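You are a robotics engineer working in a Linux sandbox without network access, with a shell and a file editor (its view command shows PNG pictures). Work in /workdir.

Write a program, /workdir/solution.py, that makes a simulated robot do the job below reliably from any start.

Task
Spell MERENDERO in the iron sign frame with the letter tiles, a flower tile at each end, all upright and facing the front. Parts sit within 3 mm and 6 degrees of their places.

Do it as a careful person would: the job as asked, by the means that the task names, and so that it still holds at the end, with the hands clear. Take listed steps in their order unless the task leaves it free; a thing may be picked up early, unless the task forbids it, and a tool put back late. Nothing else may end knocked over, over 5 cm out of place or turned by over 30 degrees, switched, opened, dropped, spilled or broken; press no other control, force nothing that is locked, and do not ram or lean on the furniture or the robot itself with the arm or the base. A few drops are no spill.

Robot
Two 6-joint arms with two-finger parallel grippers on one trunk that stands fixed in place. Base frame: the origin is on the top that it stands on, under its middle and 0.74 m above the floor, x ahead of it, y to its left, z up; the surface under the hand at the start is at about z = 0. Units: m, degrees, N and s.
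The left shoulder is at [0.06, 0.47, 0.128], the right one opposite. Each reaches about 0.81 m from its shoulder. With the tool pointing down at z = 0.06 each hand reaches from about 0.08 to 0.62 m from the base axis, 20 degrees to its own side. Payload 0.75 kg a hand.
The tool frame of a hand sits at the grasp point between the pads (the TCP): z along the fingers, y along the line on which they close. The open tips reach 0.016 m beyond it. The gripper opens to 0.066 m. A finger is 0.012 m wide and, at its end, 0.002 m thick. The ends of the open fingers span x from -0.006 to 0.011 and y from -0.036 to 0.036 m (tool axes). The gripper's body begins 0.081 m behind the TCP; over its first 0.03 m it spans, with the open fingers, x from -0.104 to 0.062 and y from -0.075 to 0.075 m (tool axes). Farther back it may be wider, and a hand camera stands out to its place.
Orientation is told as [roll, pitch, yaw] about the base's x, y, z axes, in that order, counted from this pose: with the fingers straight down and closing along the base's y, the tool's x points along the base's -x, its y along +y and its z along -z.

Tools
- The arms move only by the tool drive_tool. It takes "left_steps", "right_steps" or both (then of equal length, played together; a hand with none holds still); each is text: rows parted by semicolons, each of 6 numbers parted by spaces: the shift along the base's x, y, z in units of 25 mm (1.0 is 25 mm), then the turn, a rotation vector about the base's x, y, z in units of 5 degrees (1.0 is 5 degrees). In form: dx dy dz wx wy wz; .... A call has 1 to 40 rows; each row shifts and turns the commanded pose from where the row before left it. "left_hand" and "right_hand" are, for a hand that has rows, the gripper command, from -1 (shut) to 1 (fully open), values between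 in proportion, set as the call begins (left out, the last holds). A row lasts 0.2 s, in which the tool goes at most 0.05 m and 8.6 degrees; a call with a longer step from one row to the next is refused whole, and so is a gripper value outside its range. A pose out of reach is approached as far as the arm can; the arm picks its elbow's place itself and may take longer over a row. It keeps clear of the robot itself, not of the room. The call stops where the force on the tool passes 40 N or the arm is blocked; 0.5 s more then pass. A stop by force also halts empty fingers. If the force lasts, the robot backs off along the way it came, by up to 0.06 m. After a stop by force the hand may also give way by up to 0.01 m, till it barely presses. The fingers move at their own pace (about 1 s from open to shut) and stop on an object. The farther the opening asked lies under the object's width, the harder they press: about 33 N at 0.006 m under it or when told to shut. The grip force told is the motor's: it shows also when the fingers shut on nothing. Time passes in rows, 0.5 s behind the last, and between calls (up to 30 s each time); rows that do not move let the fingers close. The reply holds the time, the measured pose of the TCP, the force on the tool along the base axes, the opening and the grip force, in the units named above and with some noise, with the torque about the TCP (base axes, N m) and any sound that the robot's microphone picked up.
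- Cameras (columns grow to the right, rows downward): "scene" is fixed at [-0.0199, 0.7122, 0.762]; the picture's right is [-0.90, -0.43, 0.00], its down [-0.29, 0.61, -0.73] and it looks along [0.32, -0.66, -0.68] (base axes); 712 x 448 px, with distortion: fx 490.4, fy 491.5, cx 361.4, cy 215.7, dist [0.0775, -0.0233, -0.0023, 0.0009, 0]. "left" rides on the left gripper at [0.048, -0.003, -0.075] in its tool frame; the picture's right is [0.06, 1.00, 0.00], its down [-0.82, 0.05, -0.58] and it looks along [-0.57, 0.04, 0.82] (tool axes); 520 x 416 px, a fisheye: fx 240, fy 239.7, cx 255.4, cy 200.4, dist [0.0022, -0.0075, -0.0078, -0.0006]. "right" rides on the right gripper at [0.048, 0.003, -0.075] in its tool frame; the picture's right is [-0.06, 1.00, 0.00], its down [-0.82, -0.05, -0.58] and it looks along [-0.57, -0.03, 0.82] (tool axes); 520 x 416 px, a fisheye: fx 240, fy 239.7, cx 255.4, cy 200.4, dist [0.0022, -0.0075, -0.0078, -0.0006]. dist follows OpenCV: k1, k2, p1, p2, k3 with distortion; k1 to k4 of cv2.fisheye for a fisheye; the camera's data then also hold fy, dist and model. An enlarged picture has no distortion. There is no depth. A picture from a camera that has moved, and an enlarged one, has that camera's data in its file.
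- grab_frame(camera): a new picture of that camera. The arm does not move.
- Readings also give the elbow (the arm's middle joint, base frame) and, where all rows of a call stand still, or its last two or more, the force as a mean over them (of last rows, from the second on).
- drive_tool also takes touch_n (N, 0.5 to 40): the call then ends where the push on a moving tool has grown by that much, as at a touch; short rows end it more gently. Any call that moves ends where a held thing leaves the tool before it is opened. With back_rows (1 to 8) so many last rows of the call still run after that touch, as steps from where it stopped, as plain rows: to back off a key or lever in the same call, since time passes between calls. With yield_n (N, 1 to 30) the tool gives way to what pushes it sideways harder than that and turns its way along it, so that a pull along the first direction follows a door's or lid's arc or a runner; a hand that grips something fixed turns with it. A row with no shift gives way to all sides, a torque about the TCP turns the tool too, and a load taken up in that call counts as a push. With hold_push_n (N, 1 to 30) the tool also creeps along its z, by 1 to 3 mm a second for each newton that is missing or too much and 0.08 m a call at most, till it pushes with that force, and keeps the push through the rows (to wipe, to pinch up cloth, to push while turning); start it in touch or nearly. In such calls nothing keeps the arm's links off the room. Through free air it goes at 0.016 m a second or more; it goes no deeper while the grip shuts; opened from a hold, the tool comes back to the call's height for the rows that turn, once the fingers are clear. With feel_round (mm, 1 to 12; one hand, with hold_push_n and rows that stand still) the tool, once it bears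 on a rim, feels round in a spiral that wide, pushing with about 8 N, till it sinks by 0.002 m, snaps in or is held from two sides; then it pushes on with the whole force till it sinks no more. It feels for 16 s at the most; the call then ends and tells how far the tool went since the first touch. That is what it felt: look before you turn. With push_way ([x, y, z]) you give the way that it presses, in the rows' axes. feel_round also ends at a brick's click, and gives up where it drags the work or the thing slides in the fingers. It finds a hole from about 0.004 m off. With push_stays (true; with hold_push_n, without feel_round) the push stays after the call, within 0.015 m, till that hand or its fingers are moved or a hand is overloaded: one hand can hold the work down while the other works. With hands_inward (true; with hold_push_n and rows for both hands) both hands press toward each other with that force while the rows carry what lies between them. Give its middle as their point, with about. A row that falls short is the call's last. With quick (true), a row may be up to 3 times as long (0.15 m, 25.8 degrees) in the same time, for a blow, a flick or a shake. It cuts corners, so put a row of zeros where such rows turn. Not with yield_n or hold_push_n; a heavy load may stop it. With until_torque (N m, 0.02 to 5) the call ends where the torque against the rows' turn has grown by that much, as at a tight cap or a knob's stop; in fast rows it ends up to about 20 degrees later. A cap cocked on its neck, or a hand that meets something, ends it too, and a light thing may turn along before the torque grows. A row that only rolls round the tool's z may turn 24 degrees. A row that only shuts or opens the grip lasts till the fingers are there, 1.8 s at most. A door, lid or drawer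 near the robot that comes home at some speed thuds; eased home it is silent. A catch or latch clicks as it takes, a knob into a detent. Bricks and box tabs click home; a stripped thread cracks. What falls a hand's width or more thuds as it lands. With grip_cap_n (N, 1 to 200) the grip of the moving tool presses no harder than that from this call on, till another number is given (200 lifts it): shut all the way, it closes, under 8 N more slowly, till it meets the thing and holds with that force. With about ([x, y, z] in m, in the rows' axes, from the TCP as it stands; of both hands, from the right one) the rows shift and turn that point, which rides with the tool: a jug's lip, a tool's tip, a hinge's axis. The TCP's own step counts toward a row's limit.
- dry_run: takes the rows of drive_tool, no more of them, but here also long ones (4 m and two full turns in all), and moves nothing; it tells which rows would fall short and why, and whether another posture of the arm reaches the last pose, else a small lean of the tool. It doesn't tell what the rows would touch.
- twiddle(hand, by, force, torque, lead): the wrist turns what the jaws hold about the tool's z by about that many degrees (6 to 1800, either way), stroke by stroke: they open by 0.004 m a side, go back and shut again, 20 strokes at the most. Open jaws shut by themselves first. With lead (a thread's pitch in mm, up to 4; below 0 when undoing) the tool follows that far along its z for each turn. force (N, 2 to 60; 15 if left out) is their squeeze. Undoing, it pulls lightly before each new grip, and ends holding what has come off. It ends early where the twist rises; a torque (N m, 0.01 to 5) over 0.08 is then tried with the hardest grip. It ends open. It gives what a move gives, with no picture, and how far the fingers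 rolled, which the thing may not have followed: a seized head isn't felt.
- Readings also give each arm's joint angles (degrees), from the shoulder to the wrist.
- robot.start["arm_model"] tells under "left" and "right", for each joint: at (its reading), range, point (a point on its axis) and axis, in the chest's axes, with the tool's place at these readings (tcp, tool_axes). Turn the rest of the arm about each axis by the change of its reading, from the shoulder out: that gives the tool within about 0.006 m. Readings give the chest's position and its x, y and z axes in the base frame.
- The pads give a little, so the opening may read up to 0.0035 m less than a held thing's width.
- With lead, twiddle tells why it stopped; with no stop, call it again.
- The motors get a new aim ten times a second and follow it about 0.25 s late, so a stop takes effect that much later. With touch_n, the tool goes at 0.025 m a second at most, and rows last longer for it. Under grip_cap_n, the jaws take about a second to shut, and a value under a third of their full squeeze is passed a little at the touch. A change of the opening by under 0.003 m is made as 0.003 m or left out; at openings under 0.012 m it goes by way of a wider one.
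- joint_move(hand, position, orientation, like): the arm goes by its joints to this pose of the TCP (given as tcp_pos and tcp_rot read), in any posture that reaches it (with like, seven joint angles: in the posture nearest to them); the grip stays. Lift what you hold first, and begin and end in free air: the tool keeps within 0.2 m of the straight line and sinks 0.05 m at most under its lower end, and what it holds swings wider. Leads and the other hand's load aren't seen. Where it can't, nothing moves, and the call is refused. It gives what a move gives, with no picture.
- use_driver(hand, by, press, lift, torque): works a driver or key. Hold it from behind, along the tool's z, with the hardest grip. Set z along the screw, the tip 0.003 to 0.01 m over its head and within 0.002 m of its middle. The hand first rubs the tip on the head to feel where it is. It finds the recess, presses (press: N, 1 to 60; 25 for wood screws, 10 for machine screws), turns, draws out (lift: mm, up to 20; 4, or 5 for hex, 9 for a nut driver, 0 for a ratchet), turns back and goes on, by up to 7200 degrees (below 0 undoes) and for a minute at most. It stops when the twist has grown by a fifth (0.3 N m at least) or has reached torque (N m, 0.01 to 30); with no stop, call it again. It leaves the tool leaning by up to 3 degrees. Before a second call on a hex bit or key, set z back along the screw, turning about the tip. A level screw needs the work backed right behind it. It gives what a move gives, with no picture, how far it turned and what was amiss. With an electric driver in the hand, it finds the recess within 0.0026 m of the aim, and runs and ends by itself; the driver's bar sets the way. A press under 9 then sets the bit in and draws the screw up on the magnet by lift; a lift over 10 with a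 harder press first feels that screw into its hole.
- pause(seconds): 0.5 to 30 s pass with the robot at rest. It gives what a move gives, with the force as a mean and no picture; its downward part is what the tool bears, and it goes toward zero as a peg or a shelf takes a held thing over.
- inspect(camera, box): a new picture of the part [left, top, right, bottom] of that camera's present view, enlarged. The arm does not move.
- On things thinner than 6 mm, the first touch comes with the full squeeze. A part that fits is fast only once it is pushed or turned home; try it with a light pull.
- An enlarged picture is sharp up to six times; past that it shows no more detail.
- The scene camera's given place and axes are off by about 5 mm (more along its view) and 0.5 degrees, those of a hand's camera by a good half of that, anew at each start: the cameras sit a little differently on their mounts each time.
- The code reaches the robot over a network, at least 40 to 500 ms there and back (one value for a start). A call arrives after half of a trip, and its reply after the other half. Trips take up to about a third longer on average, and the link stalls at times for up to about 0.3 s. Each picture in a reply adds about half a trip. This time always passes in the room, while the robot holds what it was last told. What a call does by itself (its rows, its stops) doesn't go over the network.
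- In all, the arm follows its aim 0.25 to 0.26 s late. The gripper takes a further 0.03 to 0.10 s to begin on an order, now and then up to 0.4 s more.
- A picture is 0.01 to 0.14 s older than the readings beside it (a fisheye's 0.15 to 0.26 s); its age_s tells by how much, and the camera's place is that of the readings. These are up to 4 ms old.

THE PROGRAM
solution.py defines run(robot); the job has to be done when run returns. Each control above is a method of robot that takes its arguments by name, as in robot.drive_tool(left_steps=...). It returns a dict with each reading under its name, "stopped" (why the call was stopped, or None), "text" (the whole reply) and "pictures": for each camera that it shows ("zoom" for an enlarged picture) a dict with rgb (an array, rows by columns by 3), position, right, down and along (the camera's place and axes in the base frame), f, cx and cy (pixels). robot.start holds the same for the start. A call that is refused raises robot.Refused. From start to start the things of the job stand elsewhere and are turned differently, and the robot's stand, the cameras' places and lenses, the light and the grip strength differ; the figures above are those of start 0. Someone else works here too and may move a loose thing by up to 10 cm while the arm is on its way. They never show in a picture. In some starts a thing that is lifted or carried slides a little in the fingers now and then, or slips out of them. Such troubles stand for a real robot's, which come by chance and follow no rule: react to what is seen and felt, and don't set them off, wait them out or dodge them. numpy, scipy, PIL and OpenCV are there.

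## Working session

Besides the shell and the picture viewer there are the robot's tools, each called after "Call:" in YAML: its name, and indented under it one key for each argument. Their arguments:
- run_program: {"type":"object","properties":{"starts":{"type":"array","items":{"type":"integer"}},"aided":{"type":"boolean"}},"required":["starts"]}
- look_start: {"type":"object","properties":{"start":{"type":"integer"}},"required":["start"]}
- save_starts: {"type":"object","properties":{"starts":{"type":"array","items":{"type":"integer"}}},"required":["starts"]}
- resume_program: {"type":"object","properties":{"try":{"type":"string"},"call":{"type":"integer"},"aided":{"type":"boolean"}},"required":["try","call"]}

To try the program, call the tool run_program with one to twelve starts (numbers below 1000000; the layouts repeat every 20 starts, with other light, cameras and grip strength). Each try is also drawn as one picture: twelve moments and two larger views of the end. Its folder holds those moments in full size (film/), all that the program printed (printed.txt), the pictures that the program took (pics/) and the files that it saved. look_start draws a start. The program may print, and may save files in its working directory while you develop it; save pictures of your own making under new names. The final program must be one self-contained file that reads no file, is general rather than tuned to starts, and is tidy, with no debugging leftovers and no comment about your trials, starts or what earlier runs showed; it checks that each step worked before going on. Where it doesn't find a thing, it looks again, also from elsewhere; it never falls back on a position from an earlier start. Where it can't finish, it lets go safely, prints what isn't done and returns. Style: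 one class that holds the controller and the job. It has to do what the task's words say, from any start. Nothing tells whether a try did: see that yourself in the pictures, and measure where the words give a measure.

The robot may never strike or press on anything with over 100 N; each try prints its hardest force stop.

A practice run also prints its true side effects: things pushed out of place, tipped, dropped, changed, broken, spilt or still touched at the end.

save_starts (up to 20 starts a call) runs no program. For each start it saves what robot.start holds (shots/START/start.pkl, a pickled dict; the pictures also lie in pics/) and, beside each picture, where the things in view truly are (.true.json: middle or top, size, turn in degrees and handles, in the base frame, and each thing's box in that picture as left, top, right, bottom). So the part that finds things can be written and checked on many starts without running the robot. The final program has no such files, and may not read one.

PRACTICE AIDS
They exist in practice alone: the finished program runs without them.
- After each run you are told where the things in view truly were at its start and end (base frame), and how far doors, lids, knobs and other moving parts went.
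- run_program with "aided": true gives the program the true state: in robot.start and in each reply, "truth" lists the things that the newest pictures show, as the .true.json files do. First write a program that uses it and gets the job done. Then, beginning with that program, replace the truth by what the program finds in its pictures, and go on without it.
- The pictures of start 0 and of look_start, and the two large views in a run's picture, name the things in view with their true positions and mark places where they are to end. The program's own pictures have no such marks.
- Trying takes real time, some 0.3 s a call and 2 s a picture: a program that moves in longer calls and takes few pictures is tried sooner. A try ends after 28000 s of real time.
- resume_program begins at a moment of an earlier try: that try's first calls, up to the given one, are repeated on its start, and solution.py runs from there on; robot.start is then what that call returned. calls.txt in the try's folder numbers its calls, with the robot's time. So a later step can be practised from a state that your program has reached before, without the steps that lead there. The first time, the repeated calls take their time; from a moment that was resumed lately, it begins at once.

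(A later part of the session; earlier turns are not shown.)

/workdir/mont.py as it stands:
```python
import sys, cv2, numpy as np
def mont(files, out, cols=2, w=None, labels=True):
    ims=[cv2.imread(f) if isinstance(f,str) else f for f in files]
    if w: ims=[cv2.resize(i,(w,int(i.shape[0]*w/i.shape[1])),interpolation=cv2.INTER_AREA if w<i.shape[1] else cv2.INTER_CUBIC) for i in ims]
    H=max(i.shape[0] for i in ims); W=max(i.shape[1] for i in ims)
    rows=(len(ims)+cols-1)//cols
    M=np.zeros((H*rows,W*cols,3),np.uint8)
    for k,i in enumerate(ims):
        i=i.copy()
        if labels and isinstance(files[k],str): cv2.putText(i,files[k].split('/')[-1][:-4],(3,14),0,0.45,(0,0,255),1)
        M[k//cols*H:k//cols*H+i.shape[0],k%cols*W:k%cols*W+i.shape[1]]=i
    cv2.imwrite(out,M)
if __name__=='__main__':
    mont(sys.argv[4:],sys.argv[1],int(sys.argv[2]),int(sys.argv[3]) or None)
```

```bash
cd /workdir; sed -n 1330,1600p dev/core.py
```

```text
            self.attach(tile, None, levelled(self.pose(tile)))
            self.loosen(tile, on_table(self.pose(tile)), 0.0)
        self.identify(tile)
        for slot in self.free_slots():
            offset = inverse(self.pose(self.frame) @ seat(slot)) @ self.pose(tile)
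            if SIGN[slot] == tile.letter and np.abs(carry(offset, CORNERS) - CORNERS).max() < 3.5 * MM:
                self.take_as_seated(tile, slot)

    # ------------------------------------------------------------ reading the tiles

    def read(self, view, tile):
        """Reads the face that a tile shows in a view; a blank face must be its back."""
        pose = self.pose(tile)
        if carry(inverse(pose), self.camera(view)[:3, 3])[1] > 0:
            pose = pose @ HALF_TURN
        face, clear, sharpness = self.face_print(view, pose, self.scene())
        if not tile.seen or clear.mean() < 0.97 or sharpness < 0.6:
            return
        if np.log(face.mean(2) + 8).std() < 0.1:
            self.attach(tile, tile.parent, pose @ HALF_TURN)
            return
        scores, upended = likenesses(face), likenesses(face[::-1, ::-1]) - UPENDED_HANDICAP
        if upended.max() > scores.max():
            scores, pose = upended, pose @ UPENDED
        if scores.max() > max(LEGIBLE, tile.scores.max()):
            self.attach(tile, tile.parent, pose)
            tile.scores = scores

    def read_tiles(self):
        """Looks at the racks from close by, from more sides if need be, till the sign's tiles are known."""
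        for attempt in range(8):
            for rack in self.racks:
                unread = [tile for tile in self.tiles if tile.parent is rack and tile.scores.max() < LEGIBLE]
                likely = [tile for tile in unread if tile.missed <= attempt // 3]
                if likely and not self.letters():
                    fronts = np.array([-self.pose(tile)[:3, 1] for tile in likely])
                    front = fronts[np.argmax(fronts @ fronts.sum(0))] * (1 if attempt % 4 < 3 else -1)
                    view = self.view_tiles(likely, [front, -0.4 * front], attempt // 2)
                    for tile in unread:
                        tile.missed += tile.seen is False
                        self.read(view, tile)
        if not self.letters():
            raise Setback("not all tiles could be read")
        needed = self.letters()
        self.tiles = [tile for tile in self.tiles if tile.scores.max() > LEGIBLE]
        for tile, letter in needed:
            tile.letter = letter
        self.tiles_read = True

    def view_tiles(self, tiles, normals, attempt):
        """A close view of some tiles from along one of the normals; each attempt is from another place."""
        points = np.vstack([carry(self.pose(tile), CORNERS) for tile in tiles])
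        options = list(islice(self.viewpoints(points.mean(0), normals), 1 + 7 * attempt))
        if not options:
            raise Setback("there is no place from which to look at a tile")
        self.travel(*options[-1], FULL_OPENING)
        self.look(options[-1][0])
        return self.look(options[-1][0], points)

    def identify(self, tile):
        """Reads a tile that was found astray, unless it lies on its face."""
        if self.pose(tile)[2, 2] < 0:
            self.attach(tile, tile.parent, self.pose(tile) @ UPENDED)
        missing = Counter(SIGN) - Counter(other.letter for other in self.tiles)
        for attempt in range(3):
            front = -self.pose(tile)[:3, 1]
            self.read(self.view_tiles([tile], [front, -0.4 * front], attempt), tile)
            self.note('identify', tile.seen, round(tile.match, 2), round(tile.ends, 2), tile.scores, self.pose(tile)[2, :3])
            if tile.scores.max() > LEGIBLE and ALPHABET[tile.scores.argmax()] in missing:
                tile.letter = ALPHABET[tile.scores.argmax()]
            if tile.confirmed and (tile.letter or self.pose(tile)[2, 1] > 0.3):
                return

    def letters(self):
        """Pairs of a tile and its letter that make up the sign; none if some are missing."""
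        scores = np.array([[tile.scores[ALPHABET.index(letter)] for letter in SIGN] for tile in self.tiles])
        rows, columns = linear_sum_assignment(-scores)
        pairs = [(self.tiles[row], SIGN[column]) for row, column in zip(rows, columns)]
        sure = all(tile.scores.max() > LEGIBLE and ALPHABET[tile.scores.argmax()] == letter for tile, letter in pairs)
        return pairs if sure and len(pairs) == len(SIGN) else []

    # ------------------------------------------------------------ planning

    def hold_cost(self, arm, grasp, pose, boxes, lift, opening):
        """How awkward it is to hold a tile at this pose and to lift it so far; infinite if impossible."""
        tool = pose @ grasp.tool
        if tool[2, 2] > -0.45 or abs(tool[2, 1]) > 0.6:
            return np.inf
        strain = self.strain(arm, tool)
        strain = max(strain, self.strain(arm, raised(tool, lift))) if strain < np.inf else strain
        if strain < np.inf:
            points, room = hand_points(opening)
            if (gaps(boxes, carry(tool, points)) > room + 0.5 * MM).all():
                return grasp.cost + strain
        return np.inf

    def holds(self, choices, pose, boxes):
        """For each choice of arm and grasp, the cost of taking up or putting down a tile at this pose."""
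        return np.array([self.hold_cost(arm, grasp, pose, boxes, 0.03, grasp.opening) for arm, grasp in choices])

    def slot_holds(self, choices, slot, boxes):
        """For each choice, the cost of setting a tile in a slot, and at which lift it is let go."""
        costs, lifts, frame = np.full(len(choices), np.inf), np.zeros(len(choices)), self.pose(self.frame)
        for k, (arm, grasp) in enumerate(choices):
            for lifts[k] in np.array([1, 8, 15, 22]) * MM:
                pose = frame @ seat(slot, lifts[k])
                costs[k] = self.hold_cost(arm, grasp, pose, boxes, HOVER - lifts[k], grasp.width + AJAR) + lifts[k] / 0.01
                if costs[k] < np.inf:
                    break
        return costs, lifts

    def free_spots(self, boxes):
        """A few places on the table that are clear and that both arms reach."""
        cells = TABLE_GRID[::3, ::3].reshape(-1, 3)
        span = np.max([np.linalg.norm((cells - arm.shoulder)[:, :2], axis=1) for arm in self.arms], axis=0)
        room = gaps([part[:-1] for part in boxes], cells + (0, 0, 0.01))
        merit = np.minimum(room, 0.09) - 0.6 * np.maximum(span - 0.52, 0) - 0.02 * span - (room < 0.04) - (cells[:, 0] < 0.1)
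        spots = []
        for _ in range(3):
            spots.append(cells[merit.argmax()])
            merit[np.linalg.norm(cells - spots[-1], axis=1) < 0.1] = -np.inf
        return spots

    def rests(self, boxes, tips):
        """Poses on the table for a tile that is tipped by one of these angles, each with its cost."""
        return [(rigid(spot + (0, 0, TILE[1 if tip else 2] / 2), about(2, yaw * DEG) @ about(0, tip * DEG)), RELAY + rank / 2)
                for rank, spot in enumerate(self.free_spots(boxes)) for tip in tips for yaw in range(0, 360, 30)]

    def plan(self, tile):
        """A tile's next move: the arm, the grasp, and a rest on the way, or None for its slot.

        A tile that has not been read is first stood up. Gives None where there is no way.
        """
        boxes = self.boxes(without=tile)
        choices = [(arm, grasp) for arm in self.arms for grasp in GRASPS]
        fresh = len(choices)
        holders = [(arm, self.present_grasp(arm)) for arm in self.arms if arm.held is tile]
        here = np.r_[np.full(fresh, np.inf), 0] if holders else self.holds(choices, self.pose(tile), boxes)
        here += 0.5 * self.failures * self.random.random(len(here))
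        choices += holders
        direct = self.slot_holds(choices, tile.slot if tile.letter else self.free_slots()[0], boxes)[0]
        costs, goals, rests = direct + (0 if tile.letter else np.inf), [None] * len(choices), []
        for stage, tips in enumerate(([0], [90, -90], [], [])):
            if min(here + costs) < RELAY + 18 * stage ** 0.5 or np.inf in (min(here), min(direct)):
                break
            rests += [(pose, penalty, self.holds(choices, pose, boxes)) for pose, penalty in self.rests(boxes, tips)]
            onward = np.minimum(costs, direct)[:fresh]
            for pose, penalty, holds in rests:
                totals = holds + penalty + min(holds[:fresh] + onward) + (0 if tile.letter else 20 * abs(pose[2, 1]))
                for k in np.flatnonzero(totals < costs):
                    costs[k], goals[k] = totals[k], pose
        best = np.argmin(here + costs)
        return (*choices[best], goals[best]) if here[best] + costs[best] < np.inf else None

    def present_grasp(self, arm):
        tool = inverse(self.pose(arm.held)) @ self.pose(arm.tool)
        return Record(**{**vars(arm.grasp), "tool": tool, "cost": 0})

    def free_slots(self):
        return sorted(set(range(len(SIGN))) - {tile.slot for tile in self.tiles if tile.parent is self.frame})

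    def schedule(self):
        """Shares out the free slots among like tiles. Gives the tiles in the order in which to set them:
        a held one, those that are out of their racks, then those that need most reach."""
        tiles, slots = [tile for tile in self.tiles if tile.letter and tile.parent is not self.frame], self.free_slots()
        choices, boxes = [(arm, grasp) for arm in self.arms for grasp in GRASPS], self.boxes()
        theres = [self.slot_holds(choices, slot, boxes)[0] for slot in slots]
        costs, spans = np.full((len(tiles), len(slots)), 1e6), np.zeros((len(tiles), len(slots)))
        for row, tile in enumerate(tiles):
            here = self.holds(choices, self.pose(tile), self.boxes(without=tile))
            for column, (slot, there) in enumerate(zip(slots, theres)):
                if SIGN[slot] == tile.letter:
                    direct, relayed = min(here + there), min(min(here) + min(there) + RELAY, 100)
                    arm = choices[np.argmin(here + there if direct < relayed else there)][0]
                    costs[row, column] = min(direct, relayed)
                    spans[row, column] = np.linalg.norm(carry(self.pose(self.frame), seat(slot)[:3, 3]) - arm.shoulder)
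        pairs = sorted(zip(*linear_sum_assignment(costs)), key=lambda pair: -spans[pair])
        for row, column in pairs:
            tiles[row].slot = slots[column]
        return sorted([tiles[row] for row, _ in pairs], key=lambda tile: ["hand", None, "rack"].index(tile.parent and tile.parent.kind))

    # ------------------------------------------------------------ handling tiles

    def pick(self, arm, tile, grasp):
        tool = self.pose(tile) @ grasp.tool
        way_out = unit((0, 0, 1) - tool[2, 1] * tool[:3, 1])
        self.travel(arm, rigid(0.045 * way_out) @ tool, grasp.opening)
        self.look(arm)
        if not tile.seen:
            raise Setback("a tile is not where it was")
        self.straight(arm, self.pose(tile) @ grasp.tool)
        self.look(arm)
        self.settle(arm, self.pose(tile) @ grasp.tool, PINCH, 2 * MM)
        self.grip(arm, 0)
        if abs(arm.width - grasp.width + MM) > 3.5 * MM:
            self.grip(arm, grasp.opening)
            raise Setback("the fingers missed a tile")
        held = inverse(self.pose(arm.tool)) @ self.pose(tile)
        closing = grasp.tool[:3, 1]
        held[:3, :3] = turn(np.cross(held[:3, :3] @ closing, (0, 1, 0))) @ held[:3, :3]
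        held[1, 3] = 0
        self.attach(tile, arm.tool, self.pose(arm.tool) @ held)
        squeezed = np.abs(closing)
        self.loosen(tile, spread(0.5, 0.8), np.r_[1 - squeezed, squeezed])
        arm.held, arm.grasp = tile, grasp
        self.straight(arm, rigid(0.025 * way_out) @ self.pose(arm.tool), free=False)

    def carrying(self, arm, pose):
        """The tool's pose that puts the held tile at this pose."""
        return pose @ inverse(self.pose(arm.held)) @ self.pose(arm.tool)

    def doubt_load(self, arm, shift, angle):
        """Allows for the held tile's having slid between the fingers."""
        squeezed = np.abs(arm.grasp.tool[:3, 1])
        pinch = carry(self.present_grasp(arm).tool, PINCH)
        self.loosen(arm.held, spread(shift * (1 - squeezed) + 0.1, angle * squeezed + 0.2), pivot=pinch)

    def post_witness(self, arm, goal):
        """Sets the other hand to watch the held tile, on its way to a goal, from the side that its
        own hand cannot see. Gives that arm, or None if only the scene camera is left for it."""
        witness, pose = arm.other, self.pose(arm.held)
        points = np.vstack([carry(place, CORNERS) for place in (pose, goal)])
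        side = self.pose(arm.tool)[:3, 1] * np.copysign(1, -self.pose(arm.tool)[:3, 1] @ pose[:3, 1])
        scene = self.scene(without=[arm.held], arms=[arm])

        def clearness(camera):
            rays = points - camera[:3, 3]
            depths, bodies, _ = cast_rays(scene, camera[:3, 3], unit(rays))
            in_view = (depths > np.linalg.norm(rays, axis=1) - 0.05).mean()
            return 4 * in_view + np.isin(scene.looks[bodies], (TABLE, BASE, DARK)).mean()

        found = self.viewpoints(points.mean(0), [side, -0.75 * side], (33, 50), (24, 32, 42), (0.3, 0.42, 0.55, 0.7), [witness])
        options = [(clearness(viewpoint @ witness.eye.base) - 0.012 * rank + 0.2 * self.failures * self.random.random(), viewpoint)
                   for rank, (_, viewpoint) in enumerate(islice(found, 60))]
        for merit, viewpoint in sorted(options, key=lambda entry: -entry[0]):
            if merit > clearness(self.pose(self.scene_eye)) - 1.5 and self.passes(witness, self.flight(witness, viewpoint)):
                origin = (viewpoint @ witness.eye.base)[:3, 3]
                self.note('witness', np.linalg.norm(origin - points.mean(0)).round(2), unit(origin - points.mean(0)) @ pose[:3, :3], round(merit, 2))
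                self.fly(witness, viewpoint, FULL_OPENING)
                self.look(witness)
                return witness
        self.note('no witness')
        self.park(witness)
        return None

    def surroundings(self, tile):
        return carry(self.pose(tile), block((-0.05, 0.05), (-0.01, 0.01), (-0.1, 0.05)))

    def check_load(self, arm, witness):
        """Measures how the held tile lies between the fingers, in which it may have slid down."""
        tile, slides = arm.held, np.array([0, 7, 14, 21, -7]) * MM
        view = self.take_picture(witness, self.surroundings(tile))
        self.doubt_load(arm, 2.5, 5)
        start = self.pose(tile)
        self.best_pose(view, tile, [raised(self.pose(tile), -slide) for slide in slides], 2 * np.abs(slides))
        self.observe(view)
        self.note('load', tile.seen, round(tile.match, 2), round(tile.ends, 2), 'slid', (inverse(start) @ self.pose(tile))[:3, 3] / MM, turn_vector((inverse(start) @ self.pose(tile))[:3, :3])[1:2] / DEG)
        if tile.seen is None:
            self.look(arm)
        if not tile.seen:
            raise Setback("the held tile was not seen")

    def let_go(self, arm, opening):
        arm.held = None
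        self.grip(arm, opening)
        self.straight(arm, raised(self.pose(arm.tool), 0.05))

    def lower(self, arm, pose):
        """Lowers the held tile onto the table and lets it go."""
        tile = arm.held
        self.straight(arm, self.carrying(arm, raised(pose, 0.008)))
```

```bash
cd /workdir; sed -n 1600,1830p dev/core.py
```

```text
        self.straight(arm, self.carrying(arm, raised(pose, 0.008)))
        self.settle(arm, self.carrying(arm, raised(pose, 0.008)), PINCH, 4 * MM)
        self.straight(arm, self.carrying(arm, raised(pose, -2.5 * MM)), speed=0.03, free=False)
        self.note('down', (self.pose(tile)[:3, 3] - pose[:3, 3]) / MM, turn_vector(pose[:3, :3].T @ self.pose(tile)[:3, :3]) / DEG)
        self.attach(tile, None, rigid(np.r_[self.pose(tile)[:2, 3], pose[2, 3]], pose[:3, :3]))
        self.loosen(tile, on_table(pose), 0.0)
        self.let_go(arm, arm.grasp.opening)

    def put_down(self, arm, pose):
        """Rests the held tile on the table."""
        tile = arm.held
        self.travel(arm, self.carrying(arm, raised(pose, 0.04)))
        self.look(arm)
        witness = self.post_witness(arm, pose)
        self.check_load(arm, witness)
        self.lower(arm, pose)
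        self.look(witness, self.surroundings(tile))
        self.note('stood', tile.seen, round(tile.match, 2), round(tile.ends, 2))
        if not tile.seen:
            raise Setback("a tile did not stay where it was rested")

    def unload(self, arm):
        """Sets the held tile down on a free spot, without the help of the other arm."""
        boxes, choice = self.boxes(without=arm.held), [(arm, self.present_grasp(arm))]
        pose, _ = min(self.rests(boxes, (0, 90, -90)), key=lambda rest: rest[1] + self.holds(choice, rest[0], boxes)[0])
        self.travel(arm, self.carrying(arm, raised(pose, 0.04)))
        self.lower(arm, pose)

    def drag(self, tile):
        """Presses the shut fingertips on a fallen tile and draws it away from what it lies against."""
        pose, boxes = self.pose(tile), self.boxes(without=tile)
        axis = np.abs(pose[2, :3]).argmax()
        top = carry(pose, np.eye(3)[axis] * np.copysign(TILE[axis] / 2, pose[2, axis]))
        body, obstacles = carry(pose, SKINS["tile"]), [part[:-1] for part in boxes]
        (points, room), options = hand_points(0), []
        for bearing in np.arange(0, 360, 20) * DEG:
            shift = about(2, bearing) @ (0.05, 0, 0)
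            clearances = np.array([gaps(obstacles, body + share * shift) for share in (0.3, 0.6, 1)])
            merit = clearances.clip(0, 0.04).mean() + 2 * min(clearances.min(), 0) - 0.05 * np.linalg.norm(top + shift - (0.3, 0, 0))
            options.append((merit + 0.002 * self.failures * self.random.random(), shift))
        shift, options = max(options, key=lambda option: option[0])[1], []
        for arm, yaw, lean in product(self.arms, np.arange(0, 360, 30) * DEG, np.array([0, 20, 40]) * DEG):
            rotation = about(2, yaw) @ about(1, np.pi - lean)
            ends = [rigid(place - rotation @ PINCH, rotation) for place in (top, top + shift)]
            if all((gaps(boxes, carry(end, points)) > room).all() for end in ends):
                options.append((max(self.strain(arm, raised(end, 0.04)) + self.strain(arm, end) for end in ends) + lean, arm, ends))
        cost, arm, (first, last) = min(options, key=lambda option: option[0], default=(np.inf, None, (None, None)))
        self.note('drag', cost, shift)
        if cost < np.inf:
            self.travel(arm, raised(first, 0.04), 0)
            self.look(arm)
            self.straight(arm, raised(first, 0.008))
            self.straight(arm, raised(first, -PRESS), speed=0.03, free=False)
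            self.forget(tile)
            self.straight(arm, raised(last, -PRESS), speed=0.03, free=False)
            self.straight(arm, raised(self.pose(arm.tool), 0.05), free=False)
            self.find_stray(top + 0.7 * shift)

    def check_frame(self):
        if self.frame.seen is False:
            raise Setback("the frame is not where it was")

    def take_as_seated(self, tile, slot, doubts=IN_SLOT):
        tile.slot = slot
        self.attach(tile, self.frame, self.pose(self.frame) @ seat(slot))
        self.loosen(tile, doubts, 0.0)

    def over_slot(self, arm, lift, shift=(0, 0)):
        """The tool's pose that holds its tile so far above its seat, and shifted along and across the frame."""
        forward = LEAD_IN * np.clip((lift - ENTERED - 2 * MM) / (4 * MM), 0, 1)
        return self.carrying(arm, self.pose(self.frame) @ rigid((shift[0], shift[1] - forward, 0)) @ seat(arm.held.slot, lift))

    def foot_offset(self, tile):
        """Where a tile's foot is, from where it should end, in the frame's axes."""
        return carry(inverse(self.pose(self.frame) @ seat(tile.slot)) @ self.pose(tile), FOOT) - FOOT

    def sink(self, arm, lifts, shift=(0, 0)):
        """Lowers the held tile gently through these lifts; gives the lift that it has reached."""
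        self.straight(arm, *[self.over_slot(arm, lift, shift) for lift in lifts], speed=0.025, free=False)
        self.note('sink', round(lifts[-1] / MM), self.foot_offset(arm.held) / MM)
        return self.foot_offset(arm.held)[2]

    def enter_slot(self, arm, witness, shift):
        """One try at bringing the held tile's foot into the slot's mouth; tells if it seems to be in."""
        tile = arm.held
        above = max(self.foot_offset(tile)[2] - 0.02, HOVER + 8 * MM)
        self.straight(arm, self.over_slot(arm, above, shift), self.over_slot(arm, HOVER, shift))
        self.loosen(self.frame, spread((2, 0.5, 0), 0))
        self.check_load(arm, witness)
        self.look(arm, self.surroundings(tile))
        self.note('hover', self.foot_offset(tile) / MM, round(self.frame.match, 2))
        self.check_frame()
        for _ in range(2):
            if np.linalg.norm(self.foot_offset(tile)[:2] + (0, LEAD_IN) - shift) > 2.5 * MM:
                self.straight(arm, self.over_slot(arm, HOVER, shift))
                self.note('again', self.foot_offset(tile) / MM)
        lift = self.sink(arm, [HOVER - 3 * MM, ENTERED + 6 * MM, ENTERED + 2 * MM, ENTERED - 3 * MM], shift)
        if ENTERED - MM < lift < ENTERED + 4 * MM:  # caught on the bevel: ease it toward the back plate
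            lift = self.sink(arm, [ENTERED - 5 * MM], shift + (0, 1.5 * MM))
        return lift < ENTERED

    def slide_home(self, arm, release):
        """Lowers a tile in its slot, to the lift at which to let it go; tells if it is surely inside."""
        lift, before = self.foot_offset(arm.held)[2], np.inf
        while release + 4 * MM < lift < before - 3 * MM:
            lift, before = self.sink(arm, [max(release, lift - (8 if lift > ENTERED - 2 * MM else 15) * MM)]), lift
        return lift < ENTERED - 6 * MM

    def insert(self, arm):
        """Sets the held tile in its slot, unless it has slid so far that it needs a new grasp."""
        tile = arm.held
        self.travel(arm, self.over_slot(arm, 0.1))
        self.loosen(self.frame, spread((1, 1, 0), (0, 0, 0.2)))
        self.look(arm)
        self.note('frame', self.frame.seen, round(self.frame.match, 2), round(self.frame.ends, 2))
        self.check_frame()
        witness = self.post_witness(arm, self.pose(self.frame) @ seat(tile.slot, HOVER))
        self.note('frame', self.frame.seen, round(self.frame.match, 2), round(self.frame.ends, 2))
        self.check_frame()
        self.check_load(arm, witness)
        for shift in FEELING:
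            (cost,), (release,) = self.slot_holds([(arm, self.present_grasp(arm))], tile.slot, self.boxes(without=tile))
            if cost == np.inf:
                return
            if self.enter_slot(arm, witness, shift) and self.slide_home(arm, release):
                break
        else:
            raise Setback("a tile does not enter its slot")
        self.take_as_seated(tile, tile.slot, IN_SLOT + spread((0, 0, 2), 0))
        self.let_go(arm, arm.grasp.width + AJAR)
        self.look(witness, self.surroundings(tile))
        if tile.seen is None:
            self.look(arm)
        self.note('seated', tile.seen, round(tile.match, 2), round(tile.ends, 2), self.foot_offset(tile) / MM)
        height = self.foot_offset(tile)[2]
        self.take_as_seated(tile, tile.slot)
        if not tile.confirmed or height > 2.5 * MM:
            raise Setback("a tile was not seen to sit in its slot")
        self.failures = 0

    def note(self, *words):
        pass

    # ------------------------------------------------------------ the job

    def survey(self):
        """Finds the things; later, makes sure of where they are and finds those that have gone astray."""
        views = self.overview()
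        if not self.tiles_read and not self.find_racks(views):
            raise Setback("the racks were not found")
        if not self.find_frame(views):
            raise Setback("the frame was not found")
        if not self.tiles_read:
            self.read_tiles()
            return
        for arm in self.arms:
            if arm.held and self.failures > 1:
                self.unload(arm)
        self.check_tiles()
        if len(self.tiles) < len(SIGN):
            for spot in self.white_spots(self.overview()):
                if len(self.tiles) < len(SIGN):
                    self.find_stray(spot)

    def move_tile(self, tile):
        """Takes a tile one step toward its slot; tells if there was a way to do so."""
        move = self.plan(tile)
        if move is None:
            if tile.parent is None and not any(arm.held for arm in self.arms):
                self.drag(tile)
            return False
        arm, grasp, rest = move
        self.note('MOVE', tile.letter, tile.slot, arm.name, [k for k, g in enumerate(GRASPS) if g is grasp], rest is None)
        if arm.other.held:
            self.unload(arm.other)
        if arm.held is None:
            self.pick(arm, tile, grasp)
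        if rest is None:
            self.insert(arm)
        else:
            self.put_down(arm, rest)
        return True

    def set_tiles(self):
        for tile in list(self.tiles):
            for _ in range(3):
                if tile.letter or not self.move_tile(tile):
                    break
                self.identify(tile)
        for tile in self.schedule():
            for _ in range(6):
                if tile.parent is self.frame or not self.move_tile(tile):
                    break
        if self.free_slots():
            raise Setback("some tiles were not found, or could not be brought to their slots")

    def finish(self):
        """Sets down what is still held and draws the hands clear."""
        for arm in self.arms * 2:
            try:
                if arm.held:
                    self.unload(arm)
                self.park(arm)
            except (Setback, self.robot.Refused) as setback:
                print(f"While clearing up, {setback}.")

    def run(self):
        """Works till a fresh look finds the sign complete, or till too many setbacks come in a row."""
        done = False
        for _ in range(25):
            try:
                self.survey()
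                done = not self.free_slots()
                if not done:
                    self.set_tiles()
            except (Setback, self.robot.Refused) as setback:
                print(f"Setback: {setback}.")
                self.failures += 1
            if done or self.failures > 6:
                break
        self.finish()
        missing = ", ".join(f"{SIGN[slot]} in slot {slot + 1}" for slot in self.free_slots())
        print("The sign is complete." if done else f"Not done: {missing or 'the last check of the sign'}.")
```

```bash
cd /workdir; cat dev/nt.sh; ls runs | tail -8; cut -c1-200 runs/016_start122/notes.txt | grep -v -E "^plan|sink|trials|frame|witness" | head -150
```

```text
#!/bin/bash
for s in "$@"; do echo == $s; grep -v 'check \|trials\|^plan\|sink\|frame True\|witness\|load True\|hover\|down\|margin inf\|^left\|^right\|^chest\|^STOP clock\|STOP None\|slipped out' /workdir/runs/$s/notes.txt | sed 's/ esttilt.*//; s/ rel .*//; s/\[0. 0. 0. 0. 0. 0. 0.\]/-/' | grep -v " spot \| again \[[TFN]" | cut -c1-140; done
015_start120
015_start122
015_start125
015_start128
016_start122
016_start125
016_start129
016_start131
c12/2 margin 95.99999999999997 
c20/8 MOVE * 10 left [4] True 
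DROP * at [ 0.28 -0.05  0.2 ]
STOP None
Setback: the left arm stopped: a tile slipped out of its fingers.
c44/10 margin inf 
c48/14 check [('N', True, np.float64(0.77), np.float64(1.0)), ('O', True, np.float64(1.0), np.float64(1.0)), ('E', True, np.float64(0.98), np.float64(1.0)), ('R', True, np.float64(0.94), np.float64(1.
c52/16 check [('M', True, np.float64(0.86), np.float64(1.0)), ('E', True, np.float64(0.98), np.float64(1.0)), ('D', True, np.float64(0.99), np.float64(1.0)), ('R', True, np.float64(0.98), np.float64(1
c58/19 spot [0.31 0.03 0.01] 1.63 
c58/19 spot [0.27 0.41 0.04] 1.36 
c58/19 spot [0.26 0.3  0.1 ] 1.07 
c58/19 spot [ 0.28 -0.24  0.02] 0.93 
c58/19 spot [ 0.26 -0.38  0.02] 0.55 
   TRUE stray [0.299, 0.023, 0.018] 90 169.0
c71/26 stray 3 True 0.94 [298.25  23.07  18.66] [-1.    0.03 -0.  ] 
c81/30 again [True, True, True] 0.96 [298.1   22.99  18.16] [-1.    0.01  0.01] 
c86/32 identify True 1.0 1.0 [0. 0. 0. 0. 0. 0. 0.] [1. 0. 0.] TRUE-est [-0.5   1.7   0.49] tilt 90 rel [0.15 0.5  0.5 ] esttilt [-57.24  -2.5 ]
c91/34 identify True 0.99 0.97 [0.39 0.39 0.54 0.38 0.32 0.36 0.77] [1. 0. 0.] TRUE-est [-0.34  1.45  0.42] tilt 90 rel [0.32 0.11 0.38] esttilt [-57.24  -2.5 ]
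c91/34 MOVE * 10 left [38] False 
c106/39 load True 0.92 0.89 slid [-0.02 -0.41  0.15] [-1.23] 
c108/39 down [-1.13 -0.35 -0.19] [ 0.16  0.27 -0.12] 
c112/40 stood True 0.99 1.0 TRUE-est [-0.08  2.36  0.52] tilt 0 rel [0.55 0.48 0.51] esttilt [0.09 0.24]
c112/40 MOVE * 10 right [33] True 
c128/45 load True 0.97 0.97 slid [-1.98 -0.08 -1.38] [-2.33] 
c131/46 load True 1.0 1.0 slid [ 1.18  0.18 -0.13] [1.48] 
c132/47 hover [-0.83 -1.15 50.96] 0.78 TRUE-est [-0.39  2.   -0.57] tilt 2 rel [ 0.88 -0.33 -0.43] esttilt [ 2.29 -0.35]
c140/48 seated True 1.0 1.0 [ 0.18 -0.17  0.24] TRUE-est [-0.82  1.69  0.11] tilt 0 rel [ 0.4  -0.69  0.26] esttilt [-0.35 -0.15]
c140/48 MOVE M 1 right [36] True 
DROP M at [0.22 0.16 0.17]
STOP None
Setback: the right arm stopped: a tile slipped out of its fingers.
c164/50 margin inf 
c168/54 check [('N', True, np.float64(1.0), np.float64(1.0)), ('O', True, np.float64(0.98), np.float64(1.0)), ('E', True, np.float64(1.0), np.float64(1.0)), ('R', True, np.float64(1.0), np.float64(1.0
c172/56 check [('E', True, np.float64(0.99), np.float64(1.0)), ('D', True, np.float64(0.99), np.float64(1.0)), ('R', True, np.float64(0.87), np.float64(1.0)), ('E', True, np.float64(0.99), np.float64(
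c176/58 check [('*', True, np.float64(1.0), np.float64(1.0))] 
c182/61 spot [0.14 0.07 0.01] 1.96 
c182/61 spot [ 0.27 -0.24  0.04] 1.49 
c182/61 spot [0.27 0.41 0.02] 1.38 
c182/61 spot [0.25 0.3  0.1 ] 1.02 
c182/61 spot [ 0.15 -0.    0.1 ] 0.47 
   TRUE stray [0.139, 0.084, 0.004] 90 -8.0
c195/68 stray 3 True 1.0 [138.04  84.51   7.01] [ 0.01  1.   -0.08] 
c204/72 again [True, True, True] 0.6 [138.02  84.61   6.93] [ 0.04  1.   -0.07] 
c208/74 identify True 0.93 0.8 [ 0.9   0.13  0.51  0.51  0.42 -0.49 -0.43] [-0.05 -1.   -0.07] TRUE-est [ 0.37  1.03 -2.95] tilt 90 rel [ 0.11  0.39 -2.59] esttilt [-56.8   -6.26]
c208/74 drag 0.019887543920609256 [-0.05  0.02  0.  ] 
c231/82 stray 3 True 0.98 [115.14  92.13   5.37] [0.05 1.   0.02] 
c240/86 again [True, True, True] 0.6 [115.11  91.97   5.73] [0.06 1.   0.01] 
c245/88 identify True 1.0 1.0 [0.94 0.2  0.54 0.59 0.42 0.54 0.58] [ 0. -1. -0.] TRUE-est [ 0.93  0.45 -0.04] tilt 90 rel [ 0.75 -0.24  0.35] esttilt [-57.02  -5.59]
c245/88 MOVE O 9 left [2] False 
DROP O at [0.31 0.24 0.23]
STOP None
Setback: the left arm stopped: a tile slipped out of its fingers.
c268/90 margin inf 
c272/94 check [('N', True, np.float64(0.92), np.float64(1.0)), ('E', True, np.float64(1.0), np.float64(1.0)), ('R', True, np.float64(0.92), np.float64(1.0)), ('*', False, np.float64(0.04), np.float64(
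c276/96 check [('*', False, np.float64(0.09), np.float64(0.02))] 
c280/98 check [('*', False, np.float64(0.07), np.float64(0.03))] 
c284/100 check [('*', False, np.float64(0.03), np.float64(0.02))] 
c288/102 check [('E', True, np.float64(0.94), np.float64(1.0)), ('D', True, np.float64(0.99), np.float64(1.0)), ('R', True, np.float64(0.9), np.float64(1.0)), ('E', True, np.float64(0.99), np.float64(
c292/104 check [('*', True, np.float64(1.0), np.float64(1.0))] 
c297/106 check [('M', True, np.float64(1.0), np.float64(1.0))] 
c304/109 spot [0.27 0.31 0.02] 2.12 
c304/109 spot [0.32 0.35 0.04] 1.37 
c304/109 spot [ 0.26 -0.24  0.04] 1.35 
c304/109 spot [0.25 0.38 0.02] 1.3 
c304/109 spot [0.29 0.26 0.01] 0.71 
   TRUE stray [0.274, 0.286, 0.018] 70 -169.0
   TRUE stray [0.309, 0.332, 0.034] 90 90.0
c316/116 stray 3 True 0.87 [274.66 288.25   6.69] [-0.14 -0.99  0.09] 
c324/120 again [True, False, True] 0.7 [274.47 288.96   7.73] [-0.16 -0.99  0.01] 
c328/122 identify True 0.87 0.97 [0. 0. 0. 0. 0. 0. 0.] [-0.16 -0.99  0.01] TRUE-est [ 3.08  0.14 10.06] tilt 70 rel [2.92 0.99 9.69] esttilt [52.75 22.36]
c332/124 identify False 0.5 0.37 [0. 0. 0. 0. 0. 0. 0.] [-0.16 -0.99  0.01] TRUE-est [ 3.08  0.13 10.03] tilt 70 rel [2.9  0.98 9.66] esttilt [52.75 22.36]
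c336/126 identify True 0.89 1.0 [0. 0. 0. 0. 0. 0. 0.] [-0.16 -0.99  0.  ] TRUE-est [3.12 0.16 9.85] tilt 70 rel [2.9 1.  9.5] esttilt [52.73 22.41]
c348/133 stray 3 False 0.44 [288.42 322.22  21.93] [ 0.14 -0.87 -0.48] 
c356/137 again [False, False, False] 0.35 [288.2  319.78  21.41] [ 0.15 -0.89 -0.44] 
c380/150 stray 3 True 0.96 [308.02 330.58  30.76] [-1.   -0.01 -0.02] 
c388/154 again [True, True, True] 1.0 [309.01 332.49  33.54] [-1.   -0.01 -0.01] 
c392/156 identify True 0.98 0.97 [0. 0. 0. 0. 0. 0. 0.] [-1.    0.01  0.01] TRUE-est [0.46 0.07 0.5 ] tilt 90 rel [0.3  1.25 0.02] esttilt [55.7  13.41]
c396/158 identify True 0.95 1.0 [0.55 0.2  0.5  0.44 0.39 0.44 0.88] [-1.    0.01  0.01] TRUE-est [0.45 0.08 0.49] tilt 90 rel [0.29 1.24 0.01] esttilt [55.71 13.4 ]
c396/158 drag 0.022826455522904847 [ 0.03 -0.04  0.  ] 
STOP stopped in row 4 (left hand): the force on the tool passed its limit at 43 N (the readings are from after the stop); the commanded pose is now the measured one
Setback: the left arm stopped: stopped in row 4 (left hand): the force on the tool passed its limit at 43 N (the readings are from after the stop); the commanded pose is now the measured one.
c413/159 margin inf 
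c417/163 check [('N', True, np.float64(1.0), np.float64(1.0)), ('E', True, np.float64(0.98), np.float64(1.0)), ('R', True, np.float64(1.0), np.float64(1.0)), ('*', True, np.float64(1.0), np.float64(1.
c421/165 check [('E', True, np.float64(1.0), np.float64(1.0)), ('D', True, np.float64(1.0), np.float64(1.0)), ('R', True, np.float64(0.87), np.float64(1.0)), ('E', True, np.float64(0.99), np.float64(1
c425/167 check [('*', True, np.float64(1.0), np.float64(1.0))] 
c429/169 check [(None, False, np.float64(0.01), np.float64(0.09))] 
c433/171 check [(None, False, np.float64(0.05), np.float64(0.05))] 
c437/173 check [(None, False, np.float64(0.0), np.float64(0.05))] 
c443/176 spot [0.27 0.31 0.07] 1.99 
c443/176 spot [0.29 0.25 0.01] 1.14 
c443/176 spot [ 0.26 -0.37  0.02] 0.99 
c443/176 spot [ 0.25 -0.24  0.04] 0.9 
c443/176 spot [0.25 0.42 0.02] 0.57 
   TRUE stray [0.277, 0.279, 0.016] 73 -169.0
c455/183 stray 3 True 0.96 [276.76 280.47  17.04] [ 0.06 -0.95  0.31] 
c463/187 again [True, True, True] 0.81 [277.03 279.64  15.76] [ 0.06 -0.95  0.3 ] 
c467/189 identify True 0.98 0.97 [0. 0. 0. 0. 0. 0. 0.] [-0.06  0.95  0.3 ] TRUE-est [0.64 0.13 0.26] tilt 73 rel [0.13 0.87 0.16] esttilt [-49.38 -23.21]
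c467/189 drag 0.02444180082386884 [ 0.03 -0.04  0.  ] 
c486/197 stray 3 True 0.97 [279.36 276.08  17.17] [-0.1  -0.95 -0.3 ] 
c494/201 again [True, True, True] 0.85 [279.82 275.69  15.21] [-0.07 -0.95 -0.29] 
c498/203 identify True 0.99 0.98 [0. 0. 0. 0. 0. 0. 0.] [-0.07  0.95  0.29] TRUE-est [ 0.68  0.35 -0.23] tilt 74 rel [ 0.08  1.06 -0.31] esttilt [-49.7  -23.19]
c498/203 MOVE M 1 left [23] True 
c514/208 load True 0.95 1.0 slid [ 0.58 -0.07  0.82] [-0.56] 
c517/209 load True 0.94 0.94 slid [-1.49  0.62 -0.96] [0.12] 
c518/210 hover [-2.77 -0.89 49.21] 0.73 TRUE-est [0.86 0.89 0.39] tilt 1 rel [0.53 0.62 0.29] esttilt [ 0.3 -0.3]
c519/210 again [-0.83 -1.29 49.5 ] 
c526/211 seated True 1.0 1.0 [ 0.16 -0.04  0.08] TRUE-est [-0.08  1.03  0.53] tilt 0 rel [-0.4   0.86  0.42] esttilt [-0.14  0.21]
c526/211 MOVE * 0 left [6] True 
c543/216 load True 0.97 0.97 slid [0.2  0.41 0.38] [2.36] 
c546/217 load True 0.99 1.0 slid [-0.99  0.22 -1.04] [0.2] 
c547/218 hover [ 0.13 -1.58 49.2 ] 0.98 TRUE-est [ 1.65 -0.02  0.42] tilt 179 rel [1.11 0.05 0.3 ] esttilt [ 0.09 -0.33]
c555/219 seated True 1.0 1.0 [0.05 0.09 0.03] TRUE-est [1.15 1.01 0.59] tilt 180 rel [0.65 1.16 0.47] esttilt [-0.12 -0.11]
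c555/219 MOVE E 4 right [34] True 
DROP E at [ 0.23 -0.27  0.2 ]
STOP None
Setback: the right arm stopped: a tile slipped out of its fingers.
c579/221 margin inf 
c583/225 check [('N', True, np.float64(0.84), np.float64(1.0)), ('E', True, np.float64(1.0), np.float64(1.0)), ('R', True, np.float64(0.98), np.float64(1.0))] 
c587/227 check [('D', True, np.float64(0.99), np.float64(1.0)), ('R', True, np.float64(0.9), np.float64(1.0)), ('E', True, np.float64(0.99), np.float64(1.0))] 
c591/229 check [('*', True, np.float64(1.0), np.float64(1.0))] 
c595/231 check [('M', True, np.float64(0.99), np.float64(1.0)), ('*', True, np.float64(1.0), np.float64(1.0))] 
c601/234 spot [ 0.24 -0.26  0.07] 2.52 
c601/234 spot [ 0.24 -0.32  0.02] 1.37 
c601/234 spot [0.27 0.41 0.02] 1.35 
c601/234 spot [0.25 0.35 0.07] 1.16 
c601/234 spot [ 0.23 -0.2   0.1 ] 0.92 
   TRUE stray [0.232, -0.263, 0.054] 0 -95.0
c613/241 stray 3 True 0.88 [ 231.5  -259.44   40.68] [ 0.02  0.01 -1.  ] 
c621/245 again [True, True, False] 0.34 [ 231.56 -259.24   39.12] [-0.01  0.01 -1.  ] 
c633/252 stray 3 True 0.98 [ 231.01 -262.41   53.86] [ 0.  0. -1.] 
c641/256 again [True, True, True] 0.94 [ 230.96 -262.54   53.89] [ 0.   -0.01 -1.  ] 
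c645/258 identify True 0.99 1.0 [0.23 0.92 0.58 0.28 0.45 0.33 0.28] [ 0.   -0.01  1.  ] TRUE-est [0.22 1.13 0.11] tilt 0 rel [ 1.12 -1.24  0.63] esttilt [0.   0.17]
c645/258 drag 0.07209707100746707 [ 0.04 -0.03  0.  ] 
c664/266 stray 3 True 1.0 [280.97 274.14  15.04] [-0.02 -0.96  0.27] 
c672/270 again [True, True, True] 0.78 [281.05 274.28  14.97] [ 0.   -0.96  0.28] 
c676/272 identify True 0.98 0.96 [0. 0. 0. 0. 0. 0. 0.] [-0.    0.96  0.28] TRUE-est [-0.87  0.81  0.02] tilt 74 rel [-0.46  1.82  0.03] esttilt [-50.52 -21.68]
c676/272 MOVE E 7 right [34] True 
c691/277 load True 0.95 0.94 slid [-1.06 -0.07  0.32] [-0.22] 
c694/278 load True 0.98 0.98 slid [-0.21 -0.07  0.55] [-0.53] 
c695/279 hover [ 1.22 -1.16 48.7 ] 0.75 TRUE-est [ 0.45  1.93 -0.73] tilt 1 rel [ 0.06  0.33 -0.2 ] esttilt [-0.05  0.13]
c703/280 seated True 1.0 1.0 [0.07 0.04 0.29] TRUE-est [ 0.51  1.95 -0.32] tilt 0 rel [0.17 0.22 0.21] esttilt [-0.29 -0.38]
c703/280 MOVE E 4 right [34] True 
```

```bash
cd /workdir; cat dev/snap.py dev/redo.py dev/t24.py dev/ed.py
```

```text
from dbg import *
import devrun, glob
def load(run,n,cls=SignSetter):
    d,picture,eye,lens,table,truth=pickle.load(open(glob.glob('/workdir/runs/%s'%run)[0]+'/snap%03d.pkl'%n,'rb'))
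    S=cls.__new__(cls); vars(S).update(d)
    smooth=cv2.GaussianBlur(picture['rgb'].astype(np.float32),(0,0),.7); col=log_colours(smooth)
    V=Record(picture=picture,eye=eye,lens=lens,smooth=smooth,table=table,shares=look_shares(col,table))
    return S,V,truth
def held(S): return [a for a in S.arms if a.held]
from snap import *
def redo(run,n,scale=2):
    S,V,T=load(run,n); g=S.things(); r=S.fit(V,g)
    txt='%s %d '%(run,n)+' '.join('%s%.1f'%(t.kind[0],f) for t,f,c in zip(g,r.found,r.counts) if c>=10)
    im=draw(V,r,txt=txt)
    if hasattr(r,'edges'):
        for p,ok in zip(r.edges.pixels,r.good): cv2.circle(im,tuple(((p+.5)*2-.5).round().astype(int)),2,(0,255,0) if ok else (0,0,255),-1)
    return im
if __name__=='__main__':
    fs=[]
    for k,a in enumerate(sys.argv[2:]):
        run,n=a.split(':'); cv2.imwrite('/tmp/r%d.png'%k,redo(run,int(n))); fs.append('/tmp/r%d.png'%k)
    import subprocess; c=int(sys.argv[1]); subprocess.run(['python3','/workdir/mont.py','/workdir/pics/a.png',str(c),str(1920//c)]+fs)
from snap import *
import pickle
log=pickle.load(open('/workdir/runs/%s/log.pkl'%sys.argv[1],'rb'))
T0=log[0][2]['truth']
for t in T0: print({k:(np.round(v,3) if not isinstance(v,(str,list,dict)) else v) for k,v in t.items() if k in('name','centre','yaw','tilt')})
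for name,k,r in log[::-1]:
    if r.get('truth') and len(r['truth'])>10:
        print('END');
        for t in r['truth']: print({k:(np.round(v,3) if not isinstance(v,(str,list,dict)) else v) for k,v in t.items() if k in('name','centre','yaw','tilt')})
        break
class Ed:
    def __init__(s,path='/workdir/dev/core.py'): s.path=path; s.s=open(path).read()
    def rep(s,a,b):
        assert s.s.count(a)==1,(a,s.s.count(a)); s.s=s.s.replace(a,b)
    def between(s,a,b,new):
        assert s.s.count(a)==1,(a,s.s.count(a))
        i=s.s.index(a); j=s.s.index(b,i+1) if b else len(s.s); s.s=s.s[:i]+new+s.s[j:]
    def save(s): open(s.path,'w').write(s.s)
```

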